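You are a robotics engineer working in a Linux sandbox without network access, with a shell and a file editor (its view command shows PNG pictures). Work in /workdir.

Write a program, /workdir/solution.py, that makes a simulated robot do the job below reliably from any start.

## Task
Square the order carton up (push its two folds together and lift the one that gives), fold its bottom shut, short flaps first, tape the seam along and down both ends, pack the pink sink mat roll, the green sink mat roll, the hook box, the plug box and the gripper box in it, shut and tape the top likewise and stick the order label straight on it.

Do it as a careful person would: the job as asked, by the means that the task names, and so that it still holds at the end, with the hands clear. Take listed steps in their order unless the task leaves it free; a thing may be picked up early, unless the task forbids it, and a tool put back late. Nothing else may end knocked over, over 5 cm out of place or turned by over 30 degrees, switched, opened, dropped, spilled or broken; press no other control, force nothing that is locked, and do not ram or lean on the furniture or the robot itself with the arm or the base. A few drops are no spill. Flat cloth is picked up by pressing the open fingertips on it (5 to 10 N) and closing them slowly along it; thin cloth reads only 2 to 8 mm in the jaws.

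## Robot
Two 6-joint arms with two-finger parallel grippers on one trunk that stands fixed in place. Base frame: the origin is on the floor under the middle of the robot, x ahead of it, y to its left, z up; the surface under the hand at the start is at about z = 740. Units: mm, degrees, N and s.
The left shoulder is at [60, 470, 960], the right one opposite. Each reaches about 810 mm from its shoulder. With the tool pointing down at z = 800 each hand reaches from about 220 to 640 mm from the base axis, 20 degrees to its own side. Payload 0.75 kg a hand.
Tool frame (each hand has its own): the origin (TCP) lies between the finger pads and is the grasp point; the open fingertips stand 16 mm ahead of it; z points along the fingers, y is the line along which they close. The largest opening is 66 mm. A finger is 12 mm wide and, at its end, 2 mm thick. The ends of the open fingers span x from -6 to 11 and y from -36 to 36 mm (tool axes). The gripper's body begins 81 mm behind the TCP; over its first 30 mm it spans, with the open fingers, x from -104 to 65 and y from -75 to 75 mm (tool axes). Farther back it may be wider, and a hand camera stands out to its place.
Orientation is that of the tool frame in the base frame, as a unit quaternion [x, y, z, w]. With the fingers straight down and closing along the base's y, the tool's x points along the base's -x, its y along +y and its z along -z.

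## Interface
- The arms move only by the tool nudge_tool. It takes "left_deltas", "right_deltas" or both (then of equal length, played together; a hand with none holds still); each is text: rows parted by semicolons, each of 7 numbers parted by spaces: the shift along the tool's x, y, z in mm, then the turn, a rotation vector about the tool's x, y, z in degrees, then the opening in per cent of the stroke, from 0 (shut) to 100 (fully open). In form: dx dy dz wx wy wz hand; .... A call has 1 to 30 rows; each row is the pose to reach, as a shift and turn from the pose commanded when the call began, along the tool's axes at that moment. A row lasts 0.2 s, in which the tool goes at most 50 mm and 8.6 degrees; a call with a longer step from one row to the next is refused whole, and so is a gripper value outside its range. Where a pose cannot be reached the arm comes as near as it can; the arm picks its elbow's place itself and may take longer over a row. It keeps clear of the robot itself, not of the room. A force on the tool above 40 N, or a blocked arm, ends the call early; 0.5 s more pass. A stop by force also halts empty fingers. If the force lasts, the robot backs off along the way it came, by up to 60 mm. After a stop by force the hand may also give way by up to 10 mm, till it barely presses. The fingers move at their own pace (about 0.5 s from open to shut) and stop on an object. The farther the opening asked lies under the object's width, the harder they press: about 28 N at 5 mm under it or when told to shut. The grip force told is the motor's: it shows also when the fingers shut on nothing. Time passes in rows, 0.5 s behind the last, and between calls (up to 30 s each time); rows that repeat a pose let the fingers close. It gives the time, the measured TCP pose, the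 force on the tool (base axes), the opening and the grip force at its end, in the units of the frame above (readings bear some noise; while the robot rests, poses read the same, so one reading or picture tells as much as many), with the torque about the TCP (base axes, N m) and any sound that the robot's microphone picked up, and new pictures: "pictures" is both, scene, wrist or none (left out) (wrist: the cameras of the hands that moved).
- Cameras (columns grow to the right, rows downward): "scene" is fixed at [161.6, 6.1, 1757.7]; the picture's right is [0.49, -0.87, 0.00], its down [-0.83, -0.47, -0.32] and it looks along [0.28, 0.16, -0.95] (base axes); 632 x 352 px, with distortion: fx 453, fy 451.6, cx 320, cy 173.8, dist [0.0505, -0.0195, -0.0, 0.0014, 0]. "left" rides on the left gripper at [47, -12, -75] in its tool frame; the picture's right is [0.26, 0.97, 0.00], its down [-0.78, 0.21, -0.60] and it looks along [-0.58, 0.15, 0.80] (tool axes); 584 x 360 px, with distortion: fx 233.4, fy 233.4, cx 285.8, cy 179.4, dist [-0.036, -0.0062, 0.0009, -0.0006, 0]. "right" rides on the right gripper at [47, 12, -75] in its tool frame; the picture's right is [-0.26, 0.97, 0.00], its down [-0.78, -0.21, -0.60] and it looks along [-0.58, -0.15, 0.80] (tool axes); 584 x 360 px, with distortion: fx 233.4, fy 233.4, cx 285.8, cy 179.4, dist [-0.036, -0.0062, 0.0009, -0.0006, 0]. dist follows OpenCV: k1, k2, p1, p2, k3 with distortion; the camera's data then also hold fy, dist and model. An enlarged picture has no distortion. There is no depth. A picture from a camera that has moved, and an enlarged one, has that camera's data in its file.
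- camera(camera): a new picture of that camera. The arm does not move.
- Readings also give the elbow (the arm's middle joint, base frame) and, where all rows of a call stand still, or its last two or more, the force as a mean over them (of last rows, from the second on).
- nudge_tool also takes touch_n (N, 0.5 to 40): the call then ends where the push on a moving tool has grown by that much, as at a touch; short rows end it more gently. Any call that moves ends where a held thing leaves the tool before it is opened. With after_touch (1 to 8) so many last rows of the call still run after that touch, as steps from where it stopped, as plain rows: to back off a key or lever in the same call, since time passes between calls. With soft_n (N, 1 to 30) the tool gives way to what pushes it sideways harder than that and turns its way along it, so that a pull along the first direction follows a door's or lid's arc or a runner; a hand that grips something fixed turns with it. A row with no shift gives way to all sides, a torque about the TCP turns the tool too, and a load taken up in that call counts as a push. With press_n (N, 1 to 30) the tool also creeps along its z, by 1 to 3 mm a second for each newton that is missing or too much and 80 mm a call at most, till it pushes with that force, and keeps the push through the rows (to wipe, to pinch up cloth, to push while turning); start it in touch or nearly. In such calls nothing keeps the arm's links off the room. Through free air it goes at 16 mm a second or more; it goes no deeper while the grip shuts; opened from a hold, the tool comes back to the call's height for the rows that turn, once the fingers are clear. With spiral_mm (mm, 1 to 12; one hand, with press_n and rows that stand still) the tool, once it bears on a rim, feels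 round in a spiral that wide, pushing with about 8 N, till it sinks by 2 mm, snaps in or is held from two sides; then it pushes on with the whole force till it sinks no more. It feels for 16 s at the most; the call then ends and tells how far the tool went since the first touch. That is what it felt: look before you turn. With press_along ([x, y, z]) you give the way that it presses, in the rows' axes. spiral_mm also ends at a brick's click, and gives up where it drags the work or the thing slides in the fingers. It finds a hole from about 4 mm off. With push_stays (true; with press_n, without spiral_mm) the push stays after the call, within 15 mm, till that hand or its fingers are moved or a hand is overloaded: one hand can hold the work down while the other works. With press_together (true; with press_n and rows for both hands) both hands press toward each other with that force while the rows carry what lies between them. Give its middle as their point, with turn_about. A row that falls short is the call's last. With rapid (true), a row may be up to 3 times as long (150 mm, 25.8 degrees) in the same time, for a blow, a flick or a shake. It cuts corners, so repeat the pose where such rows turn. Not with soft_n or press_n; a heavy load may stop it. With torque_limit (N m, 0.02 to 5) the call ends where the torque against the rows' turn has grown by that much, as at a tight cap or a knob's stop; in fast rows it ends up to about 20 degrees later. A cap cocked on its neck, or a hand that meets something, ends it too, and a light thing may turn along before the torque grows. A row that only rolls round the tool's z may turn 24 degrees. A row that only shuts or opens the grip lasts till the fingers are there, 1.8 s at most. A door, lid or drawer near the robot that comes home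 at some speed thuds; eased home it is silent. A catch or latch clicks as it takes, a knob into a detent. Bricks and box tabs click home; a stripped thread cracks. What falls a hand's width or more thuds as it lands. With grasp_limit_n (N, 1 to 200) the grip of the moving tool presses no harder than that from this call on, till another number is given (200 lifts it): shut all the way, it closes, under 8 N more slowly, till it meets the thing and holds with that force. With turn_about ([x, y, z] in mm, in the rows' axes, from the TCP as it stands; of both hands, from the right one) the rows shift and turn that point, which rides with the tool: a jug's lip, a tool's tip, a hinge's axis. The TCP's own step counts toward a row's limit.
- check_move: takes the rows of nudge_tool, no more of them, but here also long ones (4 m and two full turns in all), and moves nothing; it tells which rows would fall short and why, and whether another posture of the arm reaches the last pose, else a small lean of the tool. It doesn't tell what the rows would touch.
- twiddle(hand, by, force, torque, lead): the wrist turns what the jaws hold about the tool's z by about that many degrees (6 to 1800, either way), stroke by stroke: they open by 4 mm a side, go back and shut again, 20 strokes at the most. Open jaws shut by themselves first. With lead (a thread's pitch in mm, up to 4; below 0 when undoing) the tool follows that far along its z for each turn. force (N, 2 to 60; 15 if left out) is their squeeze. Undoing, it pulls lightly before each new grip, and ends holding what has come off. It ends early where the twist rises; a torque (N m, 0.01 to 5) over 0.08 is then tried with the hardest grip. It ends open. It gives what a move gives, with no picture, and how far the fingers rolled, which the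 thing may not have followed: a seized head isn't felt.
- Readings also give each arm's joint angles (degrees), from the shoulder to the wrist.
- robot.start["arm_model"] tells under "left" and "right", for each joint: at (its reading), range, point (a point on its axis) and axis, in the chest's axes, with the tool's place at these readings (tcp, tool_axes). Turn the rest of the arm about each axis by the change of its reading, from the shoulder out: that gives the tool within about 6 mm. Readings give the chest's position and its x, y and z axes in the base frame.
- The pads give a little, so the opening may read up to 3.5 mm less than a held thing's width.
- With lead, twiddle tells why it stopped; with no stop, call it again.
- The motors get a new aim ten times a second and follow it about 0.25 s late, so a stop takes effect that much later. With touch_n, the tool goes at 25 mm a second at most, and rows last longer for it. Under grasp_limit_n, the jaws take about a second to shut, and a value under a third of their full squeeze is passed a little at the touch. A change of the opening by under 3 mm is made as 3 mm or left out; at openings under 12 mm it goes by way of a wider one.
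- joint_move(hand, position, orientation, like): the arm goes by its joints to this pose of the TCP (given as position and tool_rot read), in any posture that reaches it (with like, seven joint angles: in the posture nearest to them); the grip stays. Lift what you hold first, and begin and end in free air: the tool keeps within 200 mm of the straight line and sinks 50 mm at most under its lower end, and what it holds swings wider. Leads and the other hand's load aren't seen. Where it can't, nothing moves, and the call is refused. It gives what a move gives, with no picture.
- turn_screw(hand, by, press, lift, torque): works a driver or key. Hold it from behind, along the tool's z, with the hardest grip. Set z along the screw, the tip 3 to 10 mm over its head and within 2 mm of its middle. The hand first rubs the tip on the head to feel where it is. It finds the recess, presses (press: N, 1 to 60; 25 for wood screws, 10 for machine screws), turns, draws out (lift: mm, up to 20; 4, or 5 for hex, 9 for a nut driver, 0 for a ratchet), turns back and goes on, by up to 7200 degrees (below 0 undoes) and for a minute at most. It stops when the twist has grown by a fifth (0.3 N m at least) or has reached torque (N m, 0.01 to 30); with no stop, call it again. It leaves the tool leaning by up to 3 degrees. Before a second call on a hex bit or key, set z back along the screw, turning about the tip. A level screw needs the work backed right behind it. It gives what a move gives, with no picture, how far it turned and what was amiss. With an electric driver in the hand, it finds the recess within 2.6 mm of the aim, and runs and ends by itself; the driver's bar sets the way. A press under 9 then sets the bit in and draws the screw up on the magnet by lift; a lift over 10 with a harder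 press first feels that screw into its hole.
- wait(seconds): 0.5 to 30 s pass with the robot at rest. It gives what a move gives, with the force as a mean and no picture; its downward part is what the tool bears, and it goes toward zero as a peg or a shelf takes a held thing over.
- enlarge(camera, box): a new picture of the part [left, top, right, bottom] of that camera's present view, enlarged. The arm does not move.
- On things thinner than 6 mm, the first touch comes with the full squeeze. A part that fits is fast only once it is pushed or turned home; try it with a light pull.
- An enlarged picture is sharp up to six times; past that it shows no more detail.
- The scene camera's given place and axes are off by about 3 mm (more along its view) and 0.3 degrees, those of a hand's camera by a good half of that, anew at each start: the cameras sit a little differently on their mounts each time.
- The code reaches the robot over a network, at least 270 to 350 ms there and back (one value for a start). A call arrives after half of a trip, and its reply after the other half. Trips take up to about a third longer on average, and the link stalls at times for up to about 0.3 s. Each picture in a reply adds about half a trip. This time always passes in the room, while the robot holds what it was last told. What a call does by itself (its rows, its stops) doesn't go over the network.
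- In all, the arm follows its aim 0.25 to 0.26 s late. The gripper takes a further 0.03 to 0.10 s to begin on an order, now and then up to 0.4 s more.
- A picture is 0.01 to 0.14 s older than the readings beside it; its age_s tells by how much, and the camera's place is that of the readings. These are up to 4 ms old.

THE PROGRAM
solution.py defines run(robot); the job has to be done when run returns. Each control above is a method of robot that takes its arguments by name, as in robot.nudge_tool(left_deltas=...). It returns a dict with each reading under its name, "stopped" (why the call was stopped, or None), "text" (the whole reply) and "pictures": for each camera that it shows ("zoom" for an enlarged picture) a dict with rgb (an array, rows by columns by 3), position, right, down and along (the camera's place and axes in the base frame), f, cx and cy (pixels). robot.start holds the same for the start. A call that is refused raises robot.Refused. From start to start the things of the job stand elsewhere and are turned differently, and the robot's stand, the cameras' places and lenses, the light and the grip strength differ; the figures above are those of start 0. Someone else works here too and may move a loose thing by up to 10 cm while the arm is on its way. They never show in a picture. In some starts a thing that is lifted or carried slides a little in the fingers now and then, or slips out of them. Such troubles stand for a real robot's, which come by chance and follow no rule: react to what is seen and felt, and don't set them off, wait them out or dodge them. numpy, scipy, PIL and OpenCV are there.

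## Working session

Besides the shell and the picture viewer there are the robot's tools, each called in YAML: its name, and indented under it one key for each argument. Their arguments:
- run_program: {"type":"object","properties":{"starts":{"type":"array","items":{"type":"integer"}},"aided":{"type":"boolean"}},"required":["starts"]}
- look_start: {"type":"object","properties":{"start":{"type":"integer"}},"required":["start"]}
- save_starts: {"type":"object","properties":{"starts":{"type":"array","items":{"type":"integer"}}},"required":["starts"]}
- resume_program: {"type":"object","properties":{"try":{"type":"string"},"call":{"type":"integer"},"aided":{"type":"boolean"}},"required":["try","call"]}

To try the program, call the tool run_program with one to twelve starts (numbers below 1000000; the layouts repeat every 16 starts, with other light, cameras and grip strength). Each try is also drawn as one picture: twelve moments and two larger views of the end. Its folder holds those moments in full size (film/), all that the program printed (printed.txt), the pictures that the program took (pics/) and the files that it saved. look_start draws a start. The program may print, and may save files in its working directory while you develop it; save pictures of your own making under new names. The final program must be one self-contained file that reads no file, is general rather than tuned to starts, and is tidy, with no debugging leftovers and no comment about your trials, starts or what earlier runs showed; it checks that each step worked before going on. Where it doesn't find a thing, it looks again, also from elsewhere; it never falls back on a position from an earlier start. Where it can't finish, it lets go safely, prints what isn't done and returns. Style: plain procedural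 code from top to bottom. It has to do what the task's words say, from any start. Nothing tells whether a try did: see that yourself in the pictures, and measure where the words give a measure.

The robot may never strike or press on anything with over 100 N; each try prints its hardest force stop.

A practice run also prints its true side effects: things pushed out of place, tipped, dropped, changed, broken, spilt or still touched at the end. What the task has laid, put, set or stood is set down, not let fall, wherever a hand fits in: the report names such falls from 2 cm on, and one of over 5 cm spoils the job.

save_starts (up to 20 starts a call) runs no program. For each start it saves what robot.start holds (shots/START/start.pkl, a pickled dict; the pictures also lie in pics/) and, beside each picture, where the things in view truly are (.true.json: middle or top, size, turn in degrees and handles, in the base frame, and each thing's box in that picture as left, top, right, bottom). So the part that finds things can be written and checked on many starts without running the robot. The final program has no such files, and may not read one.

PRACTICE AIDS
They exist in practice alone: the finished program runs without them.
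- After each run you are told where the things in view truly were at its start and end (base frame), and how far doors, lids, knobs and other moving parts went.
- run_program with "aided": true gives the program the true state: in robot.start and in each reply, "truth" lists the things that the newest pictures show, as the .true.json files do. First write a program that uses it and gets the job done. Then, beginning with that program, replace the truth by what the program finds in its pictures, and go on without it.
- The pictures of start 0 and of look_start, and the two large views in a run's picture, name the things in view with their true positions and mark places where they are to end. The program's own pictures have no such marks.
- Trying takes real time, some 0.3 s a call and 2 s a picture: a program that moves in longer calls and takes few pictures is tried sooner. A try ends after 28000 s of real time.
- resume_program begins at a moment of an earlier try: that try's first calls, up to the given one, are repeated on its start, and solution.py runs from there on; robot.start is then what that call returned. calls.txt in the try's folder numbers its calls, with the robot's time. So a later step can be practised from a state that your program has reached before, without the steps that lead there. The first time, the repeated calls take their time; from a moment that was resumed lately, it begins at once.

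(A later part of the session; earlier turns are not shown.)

```bash
cd /workdir; cat dev/core.py
```

```text
import re

import cv2
import numpy as np
from scipy.spatial.transform import Rotation

X, Y, Z = np.eye(3)
HANDS = ('left', 'right')
SIDE = {'left': 1, 'right': -1}
S = {}  # the robot, its latest reply, what each hand was told and what is known of the carton


class Trouble(Exception):
    """A step did not work."""


def require(condition, trouble):
    if not condition:
        raise Trouble(trouble)


# ---------------------------------------------------------------- geometry

def A(*v):
    return np.array(v[0] if len(v) == 1 else v, float)


def norm(v):
    return float(np.linalg.norm(v))


def unit(v):
    return A(v) / norm(v)


def sin(deg):
    return np.sin(np.radians(deg))


def cos(deg):
    return np.cos(np.radians(deg))


def spin(vector):
    return Rotation.from_rotvec(np.radians(vector)).as_matrix()


def turn(axis, deg):
    return spin(unit(axis) * deg)


def rotvec(R):
    return np.degrees(Rotation.from_matrix(R).as_rotvec())


def frame(z, x):
    """Tool axes with the fingers along z and the camera side towards x."""
    z = unit(z)
    x = unit(A(x) - (A(x) @ z) * z)
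    return np.column_stack([x, np.cross(z, x), z])


def between(a, b, t):
    return a[0] + (b[0] - a[0]) * t, a[1] @ spin(rotvec(a[1].T @ b[1]) * t)


def apart(a, b):
    """Shift and turn from pose b to pose a, in base axes."""
    return np.r_[a[0] - b[0], rotvec(a[1] @ b[1].T)]


def shifted(p, d):
    return p[0] + d[:3], spin(d[3:]) @ p[1]


def wrap(deg, period=360):
    return (deg + period / 2) % period - period / 2


def limited(v, most):
    return v * min(1, most / max(norm(v), 1e-9))


# ---------------------------------------------------------------- the arms

# Degrees of sag per metre of lever (elbow, wrist, TCP) and of friction, for each joint.
SAG = A([[0, 0, 0], [3.0, -1.0, 1.0], [0, 3.7, 0.2], [0, 0, 1.5], [0, 0, 2.0], [0, 0, 0]])
SAG_AT_REST = A(0, -0.7, 0.6, 0, 0, 0)
FRICTION = A(0.27, 0.58, 0.52, 0.28, 0.19, 0.37)
YIELD = A(1.1, 0.24, 0.33, 0.75, 1.5, 5.0)  # degrees per N m
UPPER_ARM, FOREARM, WRIST = 305.9, 300.0, 199.7


def reach(hand, p, R):
    """How far the wrist stands from the shoulder."""
    return norm(p - WRIST * R[:, 2] - S['shoulder'][hand])


def arm(hand, p, R):
    """Joint angles, joint axes and points on these axes for a tool pose."""
    shoulder, wrist = S['shoulder'][hand], p - WRIST * R[:, 2]
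    v = wrist - shoulder
    d = min(norm(v), UPPER_ARM + FOREARM - 1)
    waist = np.arctan2(v[1], v[0])
    out, side = A(np.cos(waist), np.sin(waist), 0), A(-np.sin(waist), np.cos(waist), 0)
    upper = np.arctan2(v @ out, v[2]) - np.arccos((UPPER_ARM ** 2 + d * d - FOREARM ** 2) / (2 * UPPER_ARM * d))
    elbow = shoulder + UPPER_ARM * (np.sin(upper) * out + np.cos(upper) * Z)
    fore = unit(wrist - elbow)
    F = np.column_stack([np.cross(side, fore), side, fore])
    M = F.T @ R
    roll, pitch = np.arctan2(M[1, 2], M[0, 2]), np.arccos(np.clip(M[2, 2], -1, 1))
    q = np.degrees([waist, upper, np.arctan2(fore @ out, fore[2]) - upper, roll, pitch, np.arctan2(M[2, 1], -M[2, 0])])
    axes = A(Z, side, side, fore, F @ A(-np.sin(roll), np.cos(roll), 0), R[:, 2])
    return q, axes, A(shoulder, shoulder, elbow, wrist, wrist, wrist)


def tool_at(hand, q):
    upper = turn(Z, q[0]) @ turn(Y, q[1])
    fore = upper @ turn(Y, q[2])
    R = fore @ turn(Z, q[3]) @ turn(Y, q[4]) @ turn(Z, q[5])
    return S['shoulder'][hand] + UPPER_ARM * upper[:, 2] + FOREARM * fore[:, 2] + WRIST * R[:, 2], R


def sway(hand, p, R):
    """The tool's shift and turn for one degree of each joint."""
    _, axes, points = arm(hand, p, R)
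    return np.vstack([np.radians(np.cross(axes, p - points)).T, axes.T])


def lead(hand, p, R, heading):
    """How far the command has to lie off a pose to make up for sag, friction, joint errors and loads."""
    _, axes, points = arm(hand, p, R)
    levers = A([[np.cross(m - o, Z) @ a for m in (points[2], points[3], p)] for a, o in zip(axes, points)])
    dq = (SAG * levers).sum(1) / 1000 + SAG_AT_REST + FRICTION * heading - S['errors'][hand][:6]
    for push, point in S['loads'][hand].values():
        dq -= YIELD * (np.cross(p + R @ point - points, push) * axes).sum(1) / 1000
    return sway(hand, p, R) @ dq


def reading(hand):
    return A(S['reply'][hand + '_position']), Rotation.from_quat(S['reply'][hand + '_tool_rot']).as_matrix()


def pose(hand):
    """Where the tool truly is."""
    read = reading(hand)
    return shifted(read, sway(hand, *read) @ S['errors'][hand][:6])


def force(hand):
    return A(S['reply'][hand + '_force'])


def width(hand):
    return S['reply'][hand + '_gripper_width']


def at(hand, *opening):
    return (*S['aim'][hand], *opening)


def miss(hand):
    return pose(hand)[0] - S['aim'][hand][0]


def begin(robot):
    S.update(robot=robot, reply=robot.start, heard=[])
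    S['shoulder'] = {h: A(robot.start['chest position']) + A(robot.start['arm_model'][h]['point'][1]) for h in HANDS}
    S['errors'] = {'scene': np.zeros(6), 'left': np.zeros(12), 'right': np.zeros(12)}
    S['lens'] = robot.start['pictures']['scene']
    S['aim'] = {h: pose(h) for h in HANDS}
    S['told'] = {h: reading(h) for h in HANDS}
    S['opening'] = {h: 100 for h in HANDS}
    S['loads'] = {h: {} for h in HANDS}
    for key in ('heading', 'trim', 'push'):
        S[key] = {h: np.zeros(6) for h in HANDS}


def reachable(hand, p, R, near):
    """Joint angles for the pose, on from the ones given, that keep clear of the joints' stops."""
    q = near + wrap(arm(hand, p, R)[0] - near)
    return np.clip(q, (-170, -100, 12, -166, 0, -170), (170, 68.5, 174, 166, 123, 170))


def strain(hand, p, R):
    """A measure of how awkward a pose is for the arm."""
    q = arm(hand, p, R)[0]
    over = A(q[1] - 64, abs(q[3]) - 70, 25 - q[4], abs(q[5]) - 155, reach(hand, p, R) - 580)
    return np.maximum(over, 0).sum() + abs(q[5]) / 40


def curve(hand, a, b):
    """The way from pose a to pose b; the wrist rolls the long way round where its stop is in the way."""
    rolls = np.unwrap([arm(hand, *between(a, b, t))[0][5] for t in np.linspace(0, 1, 9)], period=360)
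    extra = wrap(rolls[-1]) - rolls[-1]
    return lambda t: (between(a, b, t)[0], between(a, b, t)[1] @ turn(Z, extra * t))


def path_rows(ways, step, deg):
    """Cut the hands' ways into rows; all hands pass their waypoints together."""
    rows = {h: [] for h in ways}
    last, opening = {h: S['aim'][h] for h in ways}, dict(S['opening'])
    for k in range(max(map(len, ways.values()))):
        goal = {h: way[min(k, len(way) - 1)] for h, way in ways.items()}
        curves = {h: curve(h, last[h], goal[h]) for h in ways}
        gaps = [10 * apart(c(0.1), c(0)) for c in curves.values()]
        count = int(max(1, *[np.ceil(max(norm(g[:3]) / step, norm(g[3:]) / deg) - 1e-6) for g in gaps]))
        for h in ways:
            opening[h] = goal[h][2] if len(goal[h]) > 2 else opening[h]
            rows[h] += [(*curves[h]((i + 1) / count), opening[h]) for i in range(count)]
        last = goal
    return rows


def send(rows, options):
    """Send commanded poses, 30 rows a call. Tells why the arms stopped, if they did."""
    fine = {h: [] for h in rows}
    last = {h: S['told'][h] for h in rows}
    for k in range(len(next(iter(rows.values())))):
        gaps = [apart(rows[h][k], last[h]) for h in rows]
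        count = int(max(1, *[np.ceil(max(norm(g[:3]) / 48, norm(g[3:]) / 8.4)) for g in gaps]))
        for h in rows:
            fine[h] += [(*between(last[h], rows[h][k], (i + 1) / count), rows[h][k][2]) for i in range(count)]
            last[h] = rows[h][k]
    for first in range(0, len(next(iter(fine.values()))), 30):
        call = dict(options)
        for h in rows:
            p0, R0 = S['told'][h]
            part = fine[h][first:first + 30]
            call[h + '_deltas'] = ';'.join(' '.join('%.3f' % v for v in (*(R0.T @ (p - p0)), *rotvec(R0.T @ R), g))
                                           for p, R, g in part)
            S['told'][h], S['opening'][h] = part[-1][:2], part[-1][2]
        S['reply'] = S['robot'].nudge_tool(**call)
        S['heard'] += re.findall(r'\b(rip|snap|thud)\b', S['reply']['text'])
        if S['reply']['stopped'] or 'out of reach' in S['reply']['text']:
            return S['reply']['stopped'] or 'out of reach'
    return None


def move(step=30, deg=7, hold=0, give=None, fix=0, free=None, options={}, **ways):
    """Take the hands through their waypoints (position, axes[, opening]).

    In free air (give=None) the error left at the end trims the following commands, and is
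    corrected up to `fix` times. In touch, at most `give` mm of it are added as a push.
    """
    rows, told = path_rows(ways, step, deg), {h: [] for h in ways}
    for h in ways:
        if give is None:
            S['push'][h] = np.zeros(6)
        before, joints = arm(h, *pose(h))[0], arm(h, *S['told'][h])[0]
        for p, R, g in rows[h]:
            if reach(h, p, R) > 594:
                print('REACH', h, round(reach(h, p, R)))
            q = arm(h, p, R)[0]
            S['heading'][h] = np.clip(S['heading'][h] + wrap(q - before) / 0.15, -1, 1)
            before = q
            command = shifted((p, R), lead(h, p, R, S['heading'][h]) + S['trim'][h] + S['push'][h])
            joints = reachable(h, *command, joints)
            told[h].append((*tool_at(h, joints), g))
        told[h] += told[h][-1:] * hold
        S['aim'][h] = rows[h][-1][:2]
    stopped = send(told, options)
    for h in ways:
        error = apart(S['aim'][h], pose(h))
        if stopped:
            print('STOP', stopped)
            S['aim'][h], S['told'][h] = pose(h), reading(h)
            if not S['reply']['stopped']:
                S['told'][h] = shifted(pose(h), lead(h, *pose(h), S['heading'][h]))
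            S['push'][h], S['trim'][h] = np.zeros(6), np.zeros(6)
        elif give is None:
            if norm(error[:3]) > 15:
                print('MISS', h, np.round(error), np.round(force(h)), S['reply']['text'][:200])
            S['trim'][h] = S['trim'][h] + np.r_[limited(error[:3], 8), limited(error[3:], 2)]
        else:
            if free is not None:
                error[:3] -= (error[:3] @ free) * free
            push = S['push'][h] + error
            S['push'][h] = np.r_[limited(push[:3], give), limited(push[3:], give / 8)]
    off = [h for h in ways if norm(miss(h)) > 2]
    if fix and off and not stopped:
        return move(give=give, fix=fix - 1, free=free, **{h: [at(h)] for h in off})
    return not stopped


def go(hand, *way, **how):
    return move(**{hand: way}, **how)


def swing(hand, goal):
    """Waypoints to a pose along which all joints turn evenly, but the tool does not dip."""
    a, b = arm(hand, *S['aim'][hand])[0], arm(hand, *goal[:2])[0]
    count = int(norm(b - a) // 7) + 2
    way = [(*tool_at(hand, q), *goal[2:]) for q in np.linspace(a, b, count)]
    return [up(w, max(0, z - w[0][2])) for w, z in zip(way, np.linspace(way[0][0][2], way[-1][0][2], count))][1:]


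def grip(hand, opening, **options):
    send({hand: [(*S['told'][hand], opening)] * 2}, options)


def bear(hand, push=(0, 0, 0), point=(0, 0, 0)):
    """Have the following moves stand up to this force on the tool."""
    S['loads'][hand]['touch'] = A(push), A(point)


def wait(seconds):
    S['reply'] = S['robot'].wait(seconds=seconds)


def up(w, dz):
    return (w[0] + dz * Z, *w[1:])


def back(w, d):
    return (w[0] - d * w[1][:, 2], *w[1:])


def tip(point, R, *opening):
    """The pose that has the middle between the fingertips at this point."""
    return (A(point) - 16 * R[:, 2], R, *opening)
```

```bash
cd /workdir; cat dev/tape.py
```

```text
# ---------------------------------------------------------------- taping

# The gun's axes: from the handle to the roller, from the roller to the blade, and up as it lies.
HELD = turn(Y, -10) @ np.diag([-1.0, 1, -1])
GUN_GRIP, GUN_MASS = A(-195, 33, -11), A(-120, 45, 0)
ROLLER = -HELD @ GUN_GRIP


def gun_in_hand(seat):
    """The gun's roller and axes in the tool frame, when it has slid and swivelled in the fingers by this much."""
    swivel = turn(Y, seat[3])
    return seat[:3] + swivel @ ROLLER, swivel @ HELD


def gun_pose(roller, axes, *opening):
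    offset, held = gun_in_hand(S['seat'])
    R = axes @ held.T
    return (A(roller) - R @ offset, R, *opening)


def roller():
    p, R = pose('right')
    return p + R @ gun_in_hand(S['seat'])[0]


def gun_solids(seat, p, R):
    """The handle, and the tape on its roll, on its way to the roller and on the roller."""
    offset, held = gun_in_hand(seat)
    centre, axes = p + R @ offset, R @ held
    return (drum(centre, axes, 25, 48) + drum(centre + axes @ (GUN_HUB * A(1, 1, 0)), axes, 108, 48)
            + [solid(centre + axes @ A(-34, 39, 0), axes @ turn(Z, -62), 100, 1, 48), solid(centre + axes @ GUN_HANDLE, axes, 126, 22, 38)])


def see_gun():
    """Measure how the gun sits in the fingers; it swivels there a little at every push."""
    def tint(rgb):
        return tinted(29, 11, 0.55)(rgb) | THINGS['tape gun'][0](rgb)

    p, R = pose('right')
    cams = [{**cam, 'hiding': cam['hiding'] + S['panels']} for cam in (view('scene', (roller() + p) / 2, 130), view('left'))]
    seat, found = fit(lambda x: (gun_solids(x, p, R), cams), S['seat'], (4, 2, 2, 5), tint, spans=(40, 25, 15, 8, 4), spacing=5)
    T('note', 'seat', f1(seat), i0(found), GUN(cams))
    require(width('right') > 17, 'the tape gun slipped from the fingers')
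    if found[:, 0].sum() > max(40, 0.4 * found[:, 1].sum()):
        S['seat'] = seat


def gun_rolled(place, angle, *opening):
    """The gun rolled up from its place by this angle, with its nose on the table."""
    flat = turn(Z, place[2])
    roller = A(*place[:2], 0) - flat @ GUN_HUB - angle / 2 * X
    roller[2] = TABLE + 12 * sin(angle) + 29 * cos(angle)
    return gun_pose(roller, turn(turn(Z, place[2] + 25) @ X, angle) @ flat, *opening)


def gun_upright(lean, e=X, twist=0):
    t = np.cross(Z, e)
    return turn(e, -twist) @ turn(t, -lean) @ np.column_stack([-Z, e, -t])


GUN_AWAY = A(500, -280, 920), gun_upright(0, X, 15)


def roll_gun(place, angles):
    for angle in angles:
        S['loads']['right']['gun'] = -4.5 * Z * min(1, 0.6 + angle / 150) * (angle > 0), HELD @ (GUN_MASS - GUN_GRIP) * min(1, angle / 62)
        go('right', gun_rolled(place, angle), step=10, deg=4, give=0)


def take_gun():
    """Roll the gun up about its nose, since it would swivel in the fingers if lifted flat."""
    S['seat'] = np.zeros(4)
    place = hover('tape gun', 'right', lambda place, rise: up(gun_rolled(place, 0, 90), rise + 10))
    S['gun home'] = place
    go('right', gun_rolled(place, 0), step=10, fix=1)
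    grip('right', 0)
    T('gun')
    require(17 < width('right') < 28, 'the tape gun was missed')
    roll_gun(place, (8, 20, 35, 50, 62))
    go('right', up(gun_rolled(place, 62), 70), gun_pose(*GUN_AWAY), step=20, deg=5)
    T('gun up')


def put_gun_back():
    place = S['gun home']
    go('right', gun_pose(*GUN_AWAY), up(gun_rolled(place, 62), 70), step=20, deg=5)
    go('right', up(gun_rolled(place, 62), 20), step=20, deg=5, fix=1)
    roll_gun(place, (62, 50, 35, 20, 8, 0))
    T('gun down')
    grip('right', 90)
    go('right', up(at('right'), 110), step=15, give=0)
    park('right')


def on_seam(x, y, z):
    """A point given from the middle of the shut carton's upper side."""
    C, e, t = place()
    return C + x * e + y * t + (z + 6) * Z


def gun_at(x, y, z, lean, twist=0):
    """The pose with the roller at this point; the gun is turned aside as far as the arm needs it."""
    for skew in sorted(range(-20, 21), key=abs):
        p, R = gun_pose(on_seam(x, y, z), gun_upright(lean, turn(Z, skew) @ place()[1], twist))
        q = arm('right', p, R)[0]
        if q[1] < 62 and reach('right', p, R) < 560 and 0 < q[3] < 155:
            break
    return p, R


def roll(x, y, z, lean, twist=0, press=(0, 0, 0), step=6):
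    """Take the roller to a point, pressing so that this force comes back; what it is off by shifts the next aim."""
    bear('right', press, ROLLER)
    p, R = gun_at(x, y, z, lean, twist)
    go('right', (p + S['shift'], R), step=step, deg=4, give=0)
    error = on_seam(x, y, z) - roller()
    S['shift'] = limited(S['shift'] + error, 20)
    if norm(press):
        facing = unit(press)
        S['shift'] += (np.clip(-error[2], -8, 8) * facing[2] - S['shift'] @ facing) * facing
    T('roll', x, z, round(norm(press)), i0(-error @ turn(Z, S['carton'][2])), i0(S['shift']), TWIST(), *RL(), hands='right')


def rips():
    """How often tape was heard to come off the roll since last asked."""
    count = S['heard'].count('rip')
    S['heard'].clear()
    return count


def tape_wall(end, heights, lean, twist, y):
    """Press the roller to an end wall at each height, harder and harder till tape is heard to come off."""
    def aim(z):
        see_gun()
        for x in (145, 141):
            roll(end * x, y, z, lean, twist)

    press = 3.5 * end * place()[1]
    roll(end * 148, y, heights[0], lean, twist, step=12)
    aim(heights[0])
    rips()
    for z in heights:
        for depth in (12, 19, 26, 26):
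            if z != heights[0] and depth == 12:
                roll(end * (136 - depth), y, z, lean, twist, press)
            else:
                roll(end * (136 - depth), y, z, lean, twist, press, step=30)
            if rips():
                break
            roll(end * 146, y, z, lean, twist)
            aim(z)
    roll(end * 145, y, z, lean, twist)


def tape_seam(stops):
    """Roll along the seam from stop to stop (place, lean); go over a stretch again where no tape came off."""
    for (start, start_lean), (x, lean) in zip(stops, stops[1:]):
        for y in (0, 0, 7, -7):
            roll(x, y, 14, lean, press=6.5 * Z, step=8)
            if rips():
                break
            roll(x, y, 28, lean)
            roll(start, y, 26, start_lean)
            see_gun()
            roll(start, y, 22, start_lean)
            roll(start, y, 14, start_lean, press=6.5 * Z)


def tape_over():
    """Roll the tape up the far wall, along the seam and down the near wall, and tear it off."""
    _, e, t = place()
    S['shift'] = np.zeros(3)
    go('right', gun_at(152, -160, 30, 16), gun_at(152, 0, 30, 16), step=20, fix=1)
    see_gun()
    go('right', gun_at(154, 0, 0, 12), step=12)
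    tape_wall(1, (-50, -30, -11), 7, 0, -2)
    for x, z in ((141, 10), (128, 23)):
        roll(x, 0, z, 5)
    see_gun()
    for x, z in ((120, 22), (114, 20)):
        roll(x, 0, z, 5)
    roll(112, 0, 14, 0, press=7 * Z)
    rips()
    tape_seam([(112, 0), (76, 0)])
    R = turn(e, -45) @ frame(-Z, -e)
    bear('left')
    go('left', up(at('left'), 5), step=5, give=0)
    go('left', shifted(at('left'), A(-10, 10, 30, 0, 0, 0)), tip(on_seam(10, 68, 40), R, 0), step=15, fix=1)
    go('left', tip(on_seam(10, 64, 3), R), step=10, give=0)
    bear('left', 10 * Z, 16 * Z)
    go('left', tip(on_seam(10, 64, 0), R), step=10, give=0)
    T('hold')
    tape_seam([(76, 0), (40, 0), (0, 5), (-40, 15), (-78, 30), (-114, 46)])
    S['shift'][2] = 0
    for x, z, lean, twist in ((-130, 14, 56, 3), (-145, 6, 63, 8)):
        roll(x, 0, z, lean, twist)
    tape_wall(-1, (-16, -36), 66, 12, 0)
    for x, z, lean in ((-170, 10, 45), (-170, 45, 30), (-185, 80, 20)):
        roll(x, 0, z, lean, 10, step=10)
    bear('left')
    go('left', up(at('left'), 60), step=15, give=0)
    park('left')
    go('right', gun_at(-170, -150, 80, 10), gun_pose(*GUN_AWAY), step=20, deg=5)


def tape_shows(cam, points):
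    """For each row of points across the seam: whether its middle is redder than its ends."""
    colours = sample(cam['rgb'], project(cam, points))
    redness = colours[..., 0] / (colours[..., 1] + 1)
    more = np.median(redness[:, 5:-5], 1) / np.median(np.hstack([redness[:, :5], redness[:, -5:]]), 1)
    print('  tape', i0(100 * (more - 1)))
    return more > 1.05


def taped():
    """Whether tape shows all along the seam and well down both end walls."""
    across = np.r_[-44:-31:3, -15:16:3, 32:45:3]
    _, e, t = look([90] * 4)
    seen = [tape_shows(view('scene', on_seam(0, 0, 0), 150), A([[on_seam(x, y, 0) for y in across] for x in range(-110, 111, 20)]))]
    for end in (-1, 1):
        stand = on_seam(end * 184, 110, 40), frame(0.12 * (1 + end) * e - 0.75 * t - 0.65 * Z, end * e + 1.1 * Z), 100
        go('left', *swing('left', up(stand, 50)), stand, step=40, hold=1)
        cam = view('left')
        go('left', up(stand, 50))
        error, _ = fit(lambda x: (S['panels'], [moved(cam, x, cam['position'])]), np.zeros(6), (3, 3, 3, 1, 1, 1), CARDBOARD,
                       spans=(20, 10, 5, 3), spacing=6)
        wall = A([[on_seam(end * (LENGTH / 2 + BOARD), y, -z) for y in across] for z in (10, 30, 50)])
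        seen.append(tape_shows(moved(cam, error, cam['position']), wall))
        WALL(moved(cam, error, cam['position']), on_seam(end * (LENGTH / 2 + BOARD), 0, 0), t)
    park('left')
    return np.concatenate(seen).all()


def tape():
    take_gun()
    for _ in range(3):
        tape_over()
        if taped():
            return put_gun_back()
        _, e, _ = place()
        flat = tip(on_seam(15, 0, 0), frame(sin(30) * e - cos(30) * Z, -e), 100)
        go('left', *swing('left', up(flat, 80)), up(flat, 15), fix=1)
        bear('left', 14 * Z, 16 * Z)
        go('left', flat, step=6, give=0)
    put_gun_back()
    raise Trouble('the tape does not cover the seam and both ends')
```

```bash
cd /workdir; cat dev/see.py dev/carton.py
```

```text
# ---------------------------------------------------------------- seeing

def project(cam, points):
    d = A(points) - cam['position']
    depth = np.maximum(d @ cam['along'], 1)
    x, y = d @ cam['right'] / depth, d @ cam['down'] / depth
    k1, k2, p1, p2, k3 = cam.get('dist', [0] * 5)
    r2 = np.minimum(x * x + y * y, 4)
    s = 1 + r2 * (k1 + r2 * (k2 + r2 * k3))
    x, y = x * s + 2 * p1 * x * y + p2 * (r2 + 2 * x * x), y * s + p1 * (r2 + 2 * y * y) + 2 * p2 * x * y
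    return np.stack([cam['cx'] + cam['f'] * x, cam['cy'] + cam.get('fy', cam['f']) * y], -1)


def rays(cam, pixels):
    K = A([[cam['f'], 0, cam['cx']], [0, cam.get('fy', cam['f']), cam['cy']], [0, 0, 1]])
    xy = cv2.undistortPoints(A(pixels).reshape(-1, 1, 2), K, A(cam.get('dist', [0] * 5))).reshape(-1, 2)
    return xy[:, :1] * cam['right'] + xy[:, 1:] * cam['down'] + cam['along']


def at_height(cam, pixels, z):
    d = rays(cam, pixels)
    return cam['position'] + d * ((z - cam['position'][2]) / d[:, 2])[:, None]


def moved(cam, d, about):
    R = spin(d[3:])
    return {**cam, 'position': about + d[:3] + R @ (cam['position'] - about),
            **{k: R @ cam[k] for k in ('right', 'down', 'along')}}


def righted(cam, errors):
    """A picture with its camera's true place, given the errors of its mount and of its arm's joints."""
    if cam['name'] == 'scene':
        return moved(cam, errors['scene'], cam['position'])
    (p, R), e = cam['tool'], errors[cam['name']]
    return moved(moved(cam, np.r_[R @ e[6:9], R @ e[9:]], cam['position']), cam['sway'] @ e[:6], p)


def solid(centre, axes, *size):
    return A(centre), axes, A(size) / 2


def robot_solids():
    """The arms as blocks, a little too large: they hide what lies behind them."""
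    out = []
    for h in HANDS:
        p, R = pose(h)
        _, _, joints = arm(h, p, R)
        for z, length, wide, thick in ((7, 22, 34, 14), (-15, 22, 48, 25), (-50, 48, 64, 36)):
            out += [solid(p + R @ A(1, s * (width(h) + thick - 4) / 2, z), R, wide, thick, length) for s in (-1, 1)]
        out += [solid(p + R @ A(0, 0, -90), R, 64, 168, 40), solid(p + R @ A(-20, 0, -112), R, 190, 64, 72),
                solid(p + R @ A(0, 0, -170), R, 96, 96, 140)]
        out += [solid((a + b) / 2, frame(b - a, np.cross(b - a, Z)), 100, 90, norm(b - a) + 70)
                for a, b in (joints[1:3], joints[2:4])]
    return out


def picture(name, point=None, radius=None):
    """A picture from a camera; the scene camera's may be enlarged to show that far round a point."""
    if point is None:
        cam = S['robot'].camera(camera=name)['pictures'][name]
    else:
        lens = S['lens']
        rows, columns = lens['rgb'].shape[:2]
        half = np.minimum(lens['f'] * radius / norm(point - lens['position']), rows / 2) * A(columns / rows, 1)
        middle = np.clip(project(lens, point), half, A(columns, rows) - half)
        box = np.r_[middle - half, middle + half].round().astype(int).tolist()
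        cam = S['robot'].enlarge(camera=name, box=box)['pictures']['zoom']
    cam = {**cam, 'name': name, 'hiding': robot_solids(), **{k: A(cam[k]) for k in ('position', 'right', 'down', 'along')}}
    if name in HANDS:
        cam.update(tool=reading(name), sway=sway(name, *reading(name)))
    return cam


def view(name, *where):
    """A picture with its camera's true place, in even colours."""
    cam = righted(picture(name, *where), S['errors'])
    return {**cam, 'rgb': (cam['rgb'] * S['gains'][name]).astype(np.float32)}


def first_hit(cam, pixels, solids):
    """For each pixel, the number of the solid that shows there, or -1."""
    d = rays(cam, pixels)
    nearest, which = np.full(len(d), np.inf), np.full(len(d), -1)
    for k, (centre, axes, half) in enumerate(solids):
        origin, way = (cam['position'] - centre) @ axes, d @ axes + 1e-12
        a, b = (-half - origin) / way, (half - origin) / way
        enters = np.minimum(a, b).max(1)
        hit = (enters < np.maximum(a, b).min(1)) & (enters > 0) & (enters < nearest)
        nearest[hit], which[hit] = enters[hit], k
    return which


def edge_points(solids, spacing):
    """Points along the edges: their solid's number, place and direction in its axes."""
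    out = []
    for k, (_, _, half) in enumerate(solids):
        for i in np.flatnonzero(half > 3):
            count = int(max(2, 2 * half[i] // spacing))
            out += [(k, *(half * np.roll([(2 * t + 1) / count - 1, a, b], i)), *np.eye(3)[i])
                    for t in range(count) for a in (-1, 1) for b in (-1, 1)]
    out = A(out)
    return out[:, 0].astype(int), out[:, 1:4], out[:, 4:]


def placed(solids, which, local):
    centres, axes = A([s[0] for s in solids]), A([s[1] for s in solids])
    return centres[which] + np.einsum('nij,nj->ni', axes[which], local)


def outline(cam, solids, points):
    """The edge points that lie on the outline in this picture, with their pixels and outward normals."""
    which, local, along = points
    pixels = project(cam, placed(solids, which, local))
    tangent = project(cam, placed(solids, which, local + along)) - pixels
    normal = tangent[:, ::-1] * A(1, -1) / (np.linalg.norm(tangent, axis=1, keepdims=True) + 1e-9)
    a, b = (first_hit(cam, pixels + s * normal, solids + cam['hiding']) for s in (-0.3, 0.3))
    normal[a < 0] *= -1
    good = ((a < 0) != (b < 0)) & (np.maximum(a, b) < len(solids))
    good &= ((pixels > 4) & (pixels < A(cam['rgb'].shape[1::-1]) - 5)).all(1)
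    return np.flatnonzero(good), pixels[good], normal[good]


def sample(image, pixels):
    pixels = pixels.astype(np.float32)
    return cv2.remap(image, pixels[..., 0], pixels[..., 1], cv2.INTER_LINEAR, borderMode=cv2.BORDER_REPLICATE)


def find_edges(rgb, tinted, pixels, normal, span):
    """How far along each normal the thing's colour ends, and whether it clearly does."""
    steps = np.arange(-span - 4, span + 5)
    line = pixels[:, None] + steps[:, None] * normal[:, None]
    mask, colours = sample(tinted, line), sample(rgb, line)
    drop = (mask[:, :-6] + mask[:, 1:-5] - mask[:, 5:-1] - mask[:, 6:]) / 2
    change = np.linalg.norm(colours[:, 2:] - colours[:, :-2], axis=2)
    score = np.where(drop > 0.45, change[:, 2:-2], 0) * np.exp(-(steps[3:-3] / span) ** 2)
    best, rows = score[:, 1:-1].argmax(1) + 3, np.arange(len(pixels))
    before, peak, after = (change[rows, best + k] for k in (-1, 0, 1))
    shift = np.clip(0.5 * (after - before) / np.maximum(2 * peak - before - after, 1e-6), -1, 1)
    return steps[best + 1] + shift, score[rows, best - 2] > 0


def fit(model, guess, spread, tint, spans=(30, 20, 10, 5, 3), spacing=12):
    """Fit model(x) = (solids, pictures) to the outlines in the pictures.

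    Gives x and, for each picture, how many outline points were found in place and how many should show.
    """
    x, spread = A(guess), A(spread)
    solids, cams = model(x)
    points = edge_points(solids, spacing)
    images = [(cam['rgb'].astype(np.float32), tint(cam['rgb']).astype(np.float32)) for cam in cams]
    for span in spans:
        solids, cams = model(x)
        marks = []
        for cam, image in zip(cams, images):
            chosen, pixels, normal = outline(cam, solids, points)
            offset, clear = find_edges(*image, pixels, normal, span) if len(chosen) else (np.zeros(0), np.zeros(0, bool))
            marks.append((chosen[clear], (pixels + offset[:, None] * normal)[clear], normal[clear], len(chosen)))

        def gaps(x):
            solids, cams = model(x)
            P = placed(solids, *points[:2])
            return [((project(cam, P[k]) - edge) * normal).sum(1) for cam, (k, edge, normal, _) in zip(cams, marks)]

        r = np.concatenate(gaps(x))
        J = np.column_stack([(np.concatenate(gaps(x + 0.01 * d)) - r) / 0.01 for d in np.diag(spread)])
        step = np.zeros(len(x))
        for scale in np.geomspace(span, span / 5, 8):
            weight = 1 / (1 + ((r + J @ step) / scale) ** 2) ** 2 / (span / 2) ** 2
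            step = -np.linalg.solve(J.T * weight @ J + np.eye(len(x)), J.T * weight @ r + (x - guess) / spread)
        x = x + step * spread
    return x, A([((abs(g) < 2).sum(), m[3]) for g, m in zip(gaps(x), marks)])


def tinted(hue, within, least, most=1.01, bright=0.1):
    """A test for pixels of about this hue whose saturation lies between two bounds."""
    def test(rgb):
        smooth = cv2.GaussianBlur(rgb.astype(np.float32) / 255, (0, 0), 0.6)
        h, s, v = cv2.split(cv2.cvtColor(smooth, cv2.COLOR_RGB2HSV))
        return (abs(wrap(h - hue)) <= within) & (s >= least) & (s < most) & (v > bright)
    return test


CARDBOARD = tinted(30, 13, 0.27, 0.75)


def blobs(cam, tint, z):
    """Patches of a colour as rectangles at height z: (centre, long side, short side, yaw), largest first."""
    mask = cv2.morphologyEx(tint(cam['rgb']).astype(np.uint8), cv2.MORPH_OPEN, np.ones((3, 3)))
    out = []
    for rim in cv2.findContours(mask, cv2.RETR_EXTERNAL, cv2.CHAIN_APPROX_SIMPLE)[0]:
        centre, (a, b), yaw = cv2.minAreaRect(at_height(cam, rim, z)[:, :2].astype(np.float32))
        out.append((A(*centre, z), max(a, b), min(a, b), wrap(yaw + 90 * (a < b), 180)))
    return sorted(out, key=lambda blob: -blob[1] * blob[2])


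# ---------------------------------------------------------------- the carton

TABLE = 740
LENGTH, WIDTH, FLAP, BOARD = 240, 170, 86, 3.6
LONG_HINGE, SHORT_HINGE = 50.5, 46.5  # from the middle of the walls
FLAT = 2  # the angle between the walls of the flat carton


def carton_solids(centre, axes, shear, ahead, behind):
    """The carton's panels. The axes run along the long walls, across them and through the tube.

    ahead and behind give the flaps' angles at the tube's two ends (0: in line with the wall,
    90: shut), in the order: short walls at -e and +e, long walls at +t and -t.
    """
    e, t, a = axes.T
    s = cos(shear) * e + sin(shear) * t
    out = []
    for k, (middle, along, length, hinge) in enumerate((
            (-LENGTH / 2 * e, -s, WIDTH, SHORT_HINGE), (LENGTH / 2 * e, s, WIDTH, SHORT_HINGE),
            (WIDTH / 2 * s, -e, LENGTH, LONG_HINGE), (-WIDTH / 2 * s, e, LENGTH, LONG_HINGE))):
        outward = np.cross(along, a)
        middle = centre + middle + BOARD / 2 * outward
        out.append(solid(middle, frame(a, along), length + 1, BOARD, 2 * hinge))
        for end, angle in ((a, ahead[k]), (-a, behind[k])):
            d = cos(angle) * end - sin(angle) * outward
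            out.append(solid(middle + hinge * end + FLAP / 2 * d, frame(d, along), length - 6, BOARD, FLAP))
    return out


def lying(x, y, yaw, shear):
    """The carton on a long wall, its bottom flaps towards the robot."""
    centre = A(x, y, TABLE + BOARD + WIDTH / 2 * sin(shear))
    return carton_solids(centre, turn(Z, yaw) @ frame(-X, -Y), shear, [0] * 4, [0] * 4)


def standing(x, y, yaw, shear, *flaps):
    """The carton with an open end up: on its other end's flaps or, once that is shut, on that."""
    lower = 90 if S['upright'] else 0
    return carton_solids(A(x, y, hinge_height() - SHORT_HINGE), turn(Z, yaw), shear, flaps, [lower] * 4)


def hinge_height():
    return TABLE + (BOARD / 2 if S['upright'] else FLAP) + LONG_HINGE + SHORT_HINGE


def measure(model, guess, spread, hands=()):
    """Fit a model of the carton to new pictures; the hands' cameras help where the scene camera is not enough."""
    cams = [view('scene', A(*guess[:2], 830), 250)] + [view(h) for h in hands]
    for attempt in range(2):
        x, found = fit(lambda x: (model(*x), cams), guess, spread, CARDBOARD, spans=(40, 30, 20, 10, 5, 3))
        LOOK(model, guess, spread, cams, x, found)
        if found[:, 0].sum() > max(25, 0.5 * found[:, 1].sum()):
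            S['carton'], S['panels'] = x, model(*x)
            return x
        cams = [view('scene', A(*x[:2], 830), 300)] + [view(h) for h in HANDS]
    raise Trouble('the carton is not as expected')


def place():
    """The middle between the standing carton's short hinges, and the directions of its long and short walls."""
    x, y, yaw, shear = S['carton'][:4]
    return A(x, y, hinge_height()), turn(Z, yaw) @ X, turn(Z, yaw + shear) @ X


def look(flaps, hands=()):
    measure(standing, np.r_[S['carton'][:4], flaps], (15, 15, 5, 0.3 if S['upright'] else 6) + (10,) * 4, hands)
    return place()


def spot():
    """Where the carton stands to be shut: x, y and yaw."""
    return A(410, -10, -2) if S['upright'] else A(398, -10, 0)
```

```bash
cd /workdir; cat dev/calib.py dev/things.py dev/open_up.py
```

```text
# ---------------------------------------------------------------- calibration

DOWN = frame(-Z, -X)
PARK = {'left': (A(250, 450, 1120), DOWN, 100), 'right': (A(250, -500, 1120), DOWN, 100)}
WORK = A(430, 20, 780)

# Postures of the left arm from which its camera sees the flat carton; the right arm mirrors them.
VIEWS = A([[10, 22, 112, -100, 58, -103], [-35, 47, 53, -38, 60, -100], [-78, 36, 66, 30, 68, -57],
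           [-42, 19, 96, 0, 65, 8], [-65, 3, 122, 70, 44, 74], [-9, 48, 50, -23, 101, 121]])


def park(*hands):
    move(step=45, deg=8, **{h: [up(at(h), max(0, 1000 - at(h)[0][2]))] for h in hands})
    move(step=45, deg=8, **{h: swing(h, PARK[h]) for h in hands})


def survey():
    shots = [picture('scene', WORK, 230)]
    for h in HANDS:
        for q in VIEWS * A(SIDE[h], 1, 1, SIDE[h], 1, SIDE[h]):
            go(h, *swing(h, tool_at(h, q)), step=45, deg=8, hold=2)
            shots.append(picture(h))
        park(h)
    return shots + [picture('scene', WORK, 230)]


def calibrate():
    """Find the errors of the joints' readings and of the cameras' mounts from views of the flat carton."""
    def errors(x):
        return {'scene': x[3:9], 'left': x[9:21], 'right': x[21:]}

    def model(x):
        return lying(*x[:3], FLAT), [righted(cam, errors(x)) for cam in shots]

    spread = np.r_[15, 15, 4, 4, 4, 6, [0.3] * 3, 2 * ([1] * 3 + [2.5] * 3 + [2] * 3 + [0.17] * 3)]
    park(*HANDS)
    for _ in range(3):
        shots = survey()
        for centre, _, _, yaw in blobs(shots[0], CARDBOARD, TABLE + 10)[:1]:
            guess = np.r_[centre[:2], wrap(yaw + 90, 180), np.zeros(30)]
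            x, found = fit(model, guess, spread, CARDBOARD, spans=(45, 35, 25, 15, 8, 4, 3, 3))
            T('calib', f1(x), i0(100 * found[:, 0] / (found[:, 1] + 1e-9)))
            if (found[:, 0] >= 0.5 * found[:, 1]).all():
                S['errors'], S['carton'], S['gains'] = errors(x), np.r_[x[:3], FLAT], {}
                S['aim'], S['trim'] = {h: pose(h) for h in HANDS}, {h: np.zeros(6) for h in HANDS}
                for name in S['errors']:
                    board = np.vstack([cam['rgb'][CARDBOARD(cam['rgb'])] for cam in shots if cam['name'] == name])
                    S['gains'][name] = A(157, 120, 80) / np.median(board, 0)
                return
    raise Trouble('the flat carton was not found')


# ---------------------------------------------------------------- the goods, the tape gun and the label

WHITE = tinted(0, 180, 0, 0.3, bright=0.7)
GUN_HUB, GUN_HANDLE = A(-105.5, 60, 27), A(-233, 33, 0)  # from the roller, as the gun lies

# For each thing: a colour, and the size and middle height of what shows in it (of the gun, its hub).
THINGS = {
    'pink sink mat roll': (tinted(-11, 12, 0.2, 0.6), A(200, 37.5, 37.5), 20),
    'green sink mat roll': (tinted(122, 25, 0.18), A(200, 37.5, 37.5), 20),
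    'hook box': (tinted(172, 20, 0.1), A(80, 45, 35), 17.5),
    'plug box': (tinted(45, 8, 0.4), A(50, 50, 35), 17.5),
    'gripper box': (WHITE, A(70, 40, 1), 29.5),
    'tape gun': (tinted(3, 11, 0.4), A(71, 71, 1), 56),
    'label': (WHITE, A(114, 76, 1), 74.5),
}


def drum(centre, axes, diameter, length):
    """A cylinder along the third axis, as a prism of six blocks."""
    return [solid(centre, axes @ turn(Z, a), diameter * 0.99, diameter * 0.265, length) for a in range(0, 180, 30)]


def shape(name, x, y, yaw):
    _, size, height = THINGS[name]
    centre, axes = A(x, y, TABLE + height), turn(Z, yaw)
    if name == 'tape gun':
        return drum(centre, axes, *size[1:]) + [solid(centre + axes @ (GUN_HANDLE - GUN_HUB), axes, 128, 22, 28)]
    if 'roll' in name:
        return drum(centre, axes @ frame(X, Z), size[1], size[0])
    return [solid(centre, axes, *size)]


def candidates(name, cam):
    """Where this picture has patches of the thing's colour and about its size, the likeliest first."""
    tint, size, height = THINGS[name]
    out = []
    for centre, long, short, yaw in blobs(cam, tint, TABLE + height):
        extra = A(long, short) - size[:2]
        if (extra > -0.6 * size[:2]).all() and (extra < 12 + 1.2 * size[2]).all() and centre[0] > 200:
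            out.append((norm(extra - 0.25 * size[2]), A(*centre[:2], yaw)))
    return [place for _, place in sorted(out, key=lambda c: c[0])[:3]]


def recognise(name, cam, guess, turns=(0,)):
    """The thing's place (x, y, yaw), if its outline fits the picture near the guess."""
    cam = {**cam, 'hiding': cam['hiding'] + S['panels']}
    fits = [fit(lambda x: (shape(name, *x), [cam]), guess + A(0, 0, more), (15, 15, 15), THINGS[name][0],
                spans=(25, 15, 8, 4, 3), spacing=6) for more in turns]
    place, ((found, shown),) = max(fits, key=lambda f: f[1][0, 0])
    T('recognise', name, cam['name'], f1(place), found, shown)
    return place if found > max(20, 0.65 * shown) else None


def search(name, cam):
    turns = range(0, 360, 20) if name == 'tape gun' else range(0, 180, 30) if 'box' in name else (0,)
    for guess in candidates(name, cam):
        close = view('scene', A(*guess[:2], TABLE + 30), 200 if name == 'tape gun' else 120) if cam['name'] == 'scene' else cam
        place = recognise(name, close, guess, turns)
        if place is not None:
            return place
    return None


def find(name, hand):
    """Look for a thing with the scene camera and, failing that, with a hand's camera from several places."""
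    place, side = search(name, view('scene')), SIDE[hand]
    for x, y, heading in ((420, 300, -80), (290, 300, 0), (440, 200, 60), (500, 330, 0), (350, 330, -110)):
        if place is None:
            go(hand, up(at(hand), max(0, 990 - at(hand)[0][2])))
            go(hand, *swing(hand, (A(x, side * y, 990), turn(Z, side * heading) @ DOWN)), hold=2)
            place = search(name, view(hand))
    require(place is not None, f'the {name} was not found')
    return place


def hover(name, hand, over, camera=None):
    """Bring the hand down to over(place, rise), looking at the thing on the way; begin anew if it has moved."""
    place = find(name, hand)
    for _ in range(5):
        for rise in (120, 45):
            go(hand, *swing(hand, over(place, rise)), step=40, fix=1)
            seen = recognise(name, view(camera, A(*place[:2], TABLE + 50), 120) if camera else view(hand), place)
            T('note', 'hover', rise, WHERE(name))
            if seen is None or norm(seen - place) > 12:
                break
            place = seen
        else:
            return place
        go(hand, over(place, 120))
        place = search(name, view(camera or hand))
        if place is None:
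            park(hand)
            place = find(name, hand)
    raise Trouble(f'the {name} could not be made out from close by')


# ---------------------------------------------------------------- opening the carton

class Flap:
    """Tool poses at a flap. n points from its hinge into the carton; the wrist tilts along the hinge towards t."""

    def __init__(self, hinge, n, t, along, tilt, camera=1):
        self.hinge, self.n, self.t, self.tilt, self.camera = hinge + along * t, n, t, tilt, camera

    def way(self, angle):
        return sin(angle) * self.n + cos(angle) * Z

    def axes(self, angle, tilt=None):
        tilt, d = self.tilt if tilt is None else tilt, self.way(angle)
        return frame(-cos(tilt) * d - sin(tilt) * self.t, self.camera * (cos(tilt) * self.t - sin(tilt) * d))

    def pinch(self, angle, opening=0, r=62, lean=None):
        return self.hinge + r * self.way(angle), self.axes(angle if lean is None else lean), opening

    def push(self, angle, lean, opening, r, tilt=None, off=2):
        """The outer fingertip on the flap's outside."""
        point = self.hinge + r * self.way(angle) + off * self.way(angle - 90)
        return tip(point + 0.33 * opening * self.way(lean + 90), self.axes(lean, tilt), opening)


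def lay_out():
    """Slide the flat carton to where both folds are free for the fingers."""
    cam, sides = view('scene'), {1: [300], -1: [-240]}
    for name in list(THINGS)[:5]:
        for place in candidates(name, cam)[:1]:
            solids = shape(name, *place)
            for x, y, _ in placed(solids, *edge_points(solids, 10)[:2]):
                if abs(x - 445) < 140:
                    sides[np.sign(place[1])].append(y)
    goal = A(445, (min(sides[1]) + max(sides[-1])) / 2, 0)
    T('lay out', f1(goal), i0([min(sides[1]), max(sides[-1])]))

    def fingers(place, z):
        return {h: [tip(A(*place[:2], z) + turn(Z, place[2]) @ (SIDE[h] * 125 * Y), turn(X, -10 * SIDE[h]) @ DOWN, 0)] for h in HANDS}

    for _ in range(3):
        place = measure(lying, S['carton'], (30, 30, 8, 0.1))[:3]
        if (abs(place - goal) < (15, 8, 3)).all():
            return
        move(step=45, **{h: swing(h, w[0]) for h, w in fingers(place, TABLE + 120).items()})
        move(**fingers(place, TABLE + 30))
        for h in HANDS:
            bear(h, 5 * Z)
        move(step=8, give=0, **fingers(place, TABLE + 10))
        for way in (goal, goal):
            move(step=8, give=12, free=Z, **fingers(way, TABLE + 10))
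            T('slide')
        for h in HANDS:
            bear(h)
        move(**{h: [(pose(h)[0] + 40 * Z, at(h)[1])] for h in HANDS}, give=0)
        S['carton'][:3] = goal
        park(*HANDS)


def corner(hand):
    """The edge of the fingertips on the camera's side."""
    p, R = pose(hand)
    return p + R @ A(9, 0, 16)


def at_fold(hand, y, z, lean):
    """The open fingers along a fold of the lying carton, their inner edge at y from its first middle."""
    M = turn(Z, S['carton'][2])
    R = M @ turn(X, -SIDE[hand] * lean) @ frame(-Z, -SIDE[hand] * Y)
    return tip(A(*S['carton'][:2], TABLE + z) + y * M[:, 1] - 9 * R[:, 0], R, 100)


def squeeze(angle, newtons, rise, give=0, shift=0):
    """Hold the two folds where they are when the walls meet at this angle; gives their distance."""
    fold = (LENGTH + WIDTH) / 2 - shift
    high = np.interp(angle, (50, 95), (0, 28))
    left = at_fold('left', fold + BOARD * sin(angle) - high / np.tan(np.radians(max(angle, 90))), 4 + high,
                   np.interp(angle, (45, 95), (12, 36)))
    right = at_fold('right', fold - LENGTH - WIDTH * cos(angle) - 2 * sin(angle), rise + WIDTH * (sin(angle) - sin(FLAT)),
                    np.interp(angle, (40, 100, 125), (20, 5, 15)))
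    way = unit(left[0] - right[0])
    bear('left', newtons * way + 2 * Z * (angle < 50))
    bear('right', -newtons * way)
    move(step=6, hold=1, give=give, left=[left], right=[right])
    return norm(corner('left') - corner('right'))


def start_fold(rise):
    """Push the flat carton's folds together and lift the right one; tells whether the walls part."""
    def both(out, z, lean):
        return {h: [at_fold(h, SIDE[h] * ((LENGTH + WIDTH) / 2 + out[k]), z, lean[k])] for k, h in enumerate(HANDS)}

    move(step=45, **{h: swing(h, w[0]) for h, w in both((-20, -20), 130, (-10, -10)).items()})
    move(**both((-20, -20), 24, (-15, -15)), fix=1)
    move(step=6, **both((24, 36), 24, (-15, -15)))
    move(step=10, **both((7, 7), 24, (12, 20)), fix=1)
    for h in HANDS:
        bear(h, 3 * Z)
    move(step=8, hold=1, give=0, **both((7, 7), 2, (12, 20)))
    floor = {h: corner(h)[2] - TABLE for h in HANDS}
    T('floor', f1(list(floor.values())), pic=True)
    if max(floor.values()) < 9:
        bear('right')
        go('right', at_fold('right', -(LENGTH + WIDTH) / 2 - 3, floor['right'] + rise, 20), step=5, fix=2)
        for newtons in (5, 12):
            span = squeeze(FLAT, newtons, floor['right'] + rise)
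            T('touch', round(span, 1), round(corner('right')[2] - TABLE - floor['right'], 1))
        for angle, newtons in ((9, 13), (10, 17), (22, 15)):
            closer = span - squeeze(angle, newtons, floor['right'] + rise)
            T('lift', angle, round(closer, 1))
            if closer > 20:
                break
        if 4 < closer < 20:
            return True
        squeeze(FLAT, 6, floor['right'] + rise + 3)
    for h in HANDS:
        bear(h)
    move(give=0, **{h: [(pose(h)[0] + A(0, 8 * SIDE[h], 4), at(h)[1]), (pose(h)[0] + 60 * Z, at(h)[1])] for h in HANDS})
    park(*HANDS)
    return False


def square_up():
    """Open the carton and bend it past square, so that it stays open."""
    for rise in (3.5, 5, 2, 4, 3):
        lay_out()
        if start_fold(rise):
            break
    else:
        raise Trouble('the carton did not open')
    ck('p')
    for angle in (32, 44, 56, 68, 80, 90, 100):
        shift = min(WIDTH * (1 - cos(angle)), S['carton'][1] + 93)
        span = squeeze(angle, np.interp(angle, (30, 60), (13, 8)), 6, give=10, shift=shift)
        if span < 280:
            break
        T('open', angle, round(span), round(np.sqrt(LENGTH ** 2 + WIDTH ** 2 + 2 * LENGTH * WIDTH * cos(angle))), pic=angle in (56, 80, 100))
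    fold = (LENGTH + WIDTH) / 2 - shift

    def on_wall(angle, off=0):
        return at_fold('right', fold - LENGTH - WIDTH * cos(angle) - 3 - off, WIDTH * sin(angle), np.interp(angle, (100, 125), (5, 15)))

    bear('left')
    bear('right', A(0, -3, 9))
    move(step=8, give=0, left=[at_fold('left', fold + 30, 32, 36), at_fold('left', fold + 85, 75, 36)], right=[on_wall(106), on_wall(112)])
    T('alone', pic=True)
    go('left', at_fold('left', fold + 175, 150, 36))
    for angle in (120, 128, 135):
        go('right', on_wall(angle), step=8, give=8)
        T('bend', angle, pic=angle == 135)
    bear('right')
    go('right', *[on_wall(angle, 3) for angle in range(128, 70, -8)], step=6, give=0)
    T('eased', pic=True)
    go('right', up(on_wall(80, 30), 70))
    park(*HANDS)
    x, y, yaw, _ = S['carton']
    measure(lying, A(*(A(x, y, 0) + turn(Z, yaw) @ Y * (fold - LENGTH / 2))[:2], yaw, 90), (15, 30, 5, 20))


def holds_board(hand):
    return 0.8 < width(hand) < 9


def stand_up():
    """Take the open carton by a bottom flap, tip it bottom up and turn its seam towards the robot."""
    x, y, yaw, shear = S['carton']
    hinge = -WIDTH / 2 * A(cos(shear), sin(shear), 0) + A(0, -BOARD / 2, LONG_HINGE)
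    p, R, _ = Flap(hinge, Y, -X, 30, 35).pinch(0)

    def held(centre, M, opening=0):
        return centre + M @ p, M @ R, opening

    def tipped(t, clear):
        M = turn(Z, yaw * (1 - t)) @ turn(Y, 90 * t - 90) @ turn(Z, 90)
        centre = A(x, y, 0) + (spot() - A(x, y, 0)) * min(1, 2 * t)
        return held(centre + (TABLE + clear + abs(M[2]) @ A(0, WIDTH / 2 * sin(shear) + BOARD, FLAP + LONG_HINGE)) * Z, M)

    def turned(t, clear):
        M = turn(Z, 90 - 90 * t) @ turn(X, clear / 4)
        return held(spot() + (TABLE + clear + FLAP + LONG_HINGE) * Z, M)

    first = (*tipped(0, 0)[:2], 70)
    go('right', *swing('right', up(back(first, 52), 150)), step=45)
    go('right', back(first, 52), fix=1)
    go('right', first, step=12, fix=1)
    grip('right', 0)
    T('flap', pic=True)
    require(holds_board('right'), 'the bottom flap was missed')
    go('right', *[tipped(t, 14) for t in np.linspace(0, 1, 7)], step=15, deg=5, give=0)
    T('tipped', pic=True)
    go('right', *[turned(t, 22) for t in np.linspace(0, 1, 7)], step=15, deg=4, give=0)
    T('turned', pic=True)
    go('right', turned(1, 1), step=6, hold=1, give=0)
    grip('right', 100)
    go('right', back(at('right'), 70), step=15, give=0)
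    park('right')
    S['carton'] = A(*spot()[:2], 0, shear)
    look([0] * 4)
```

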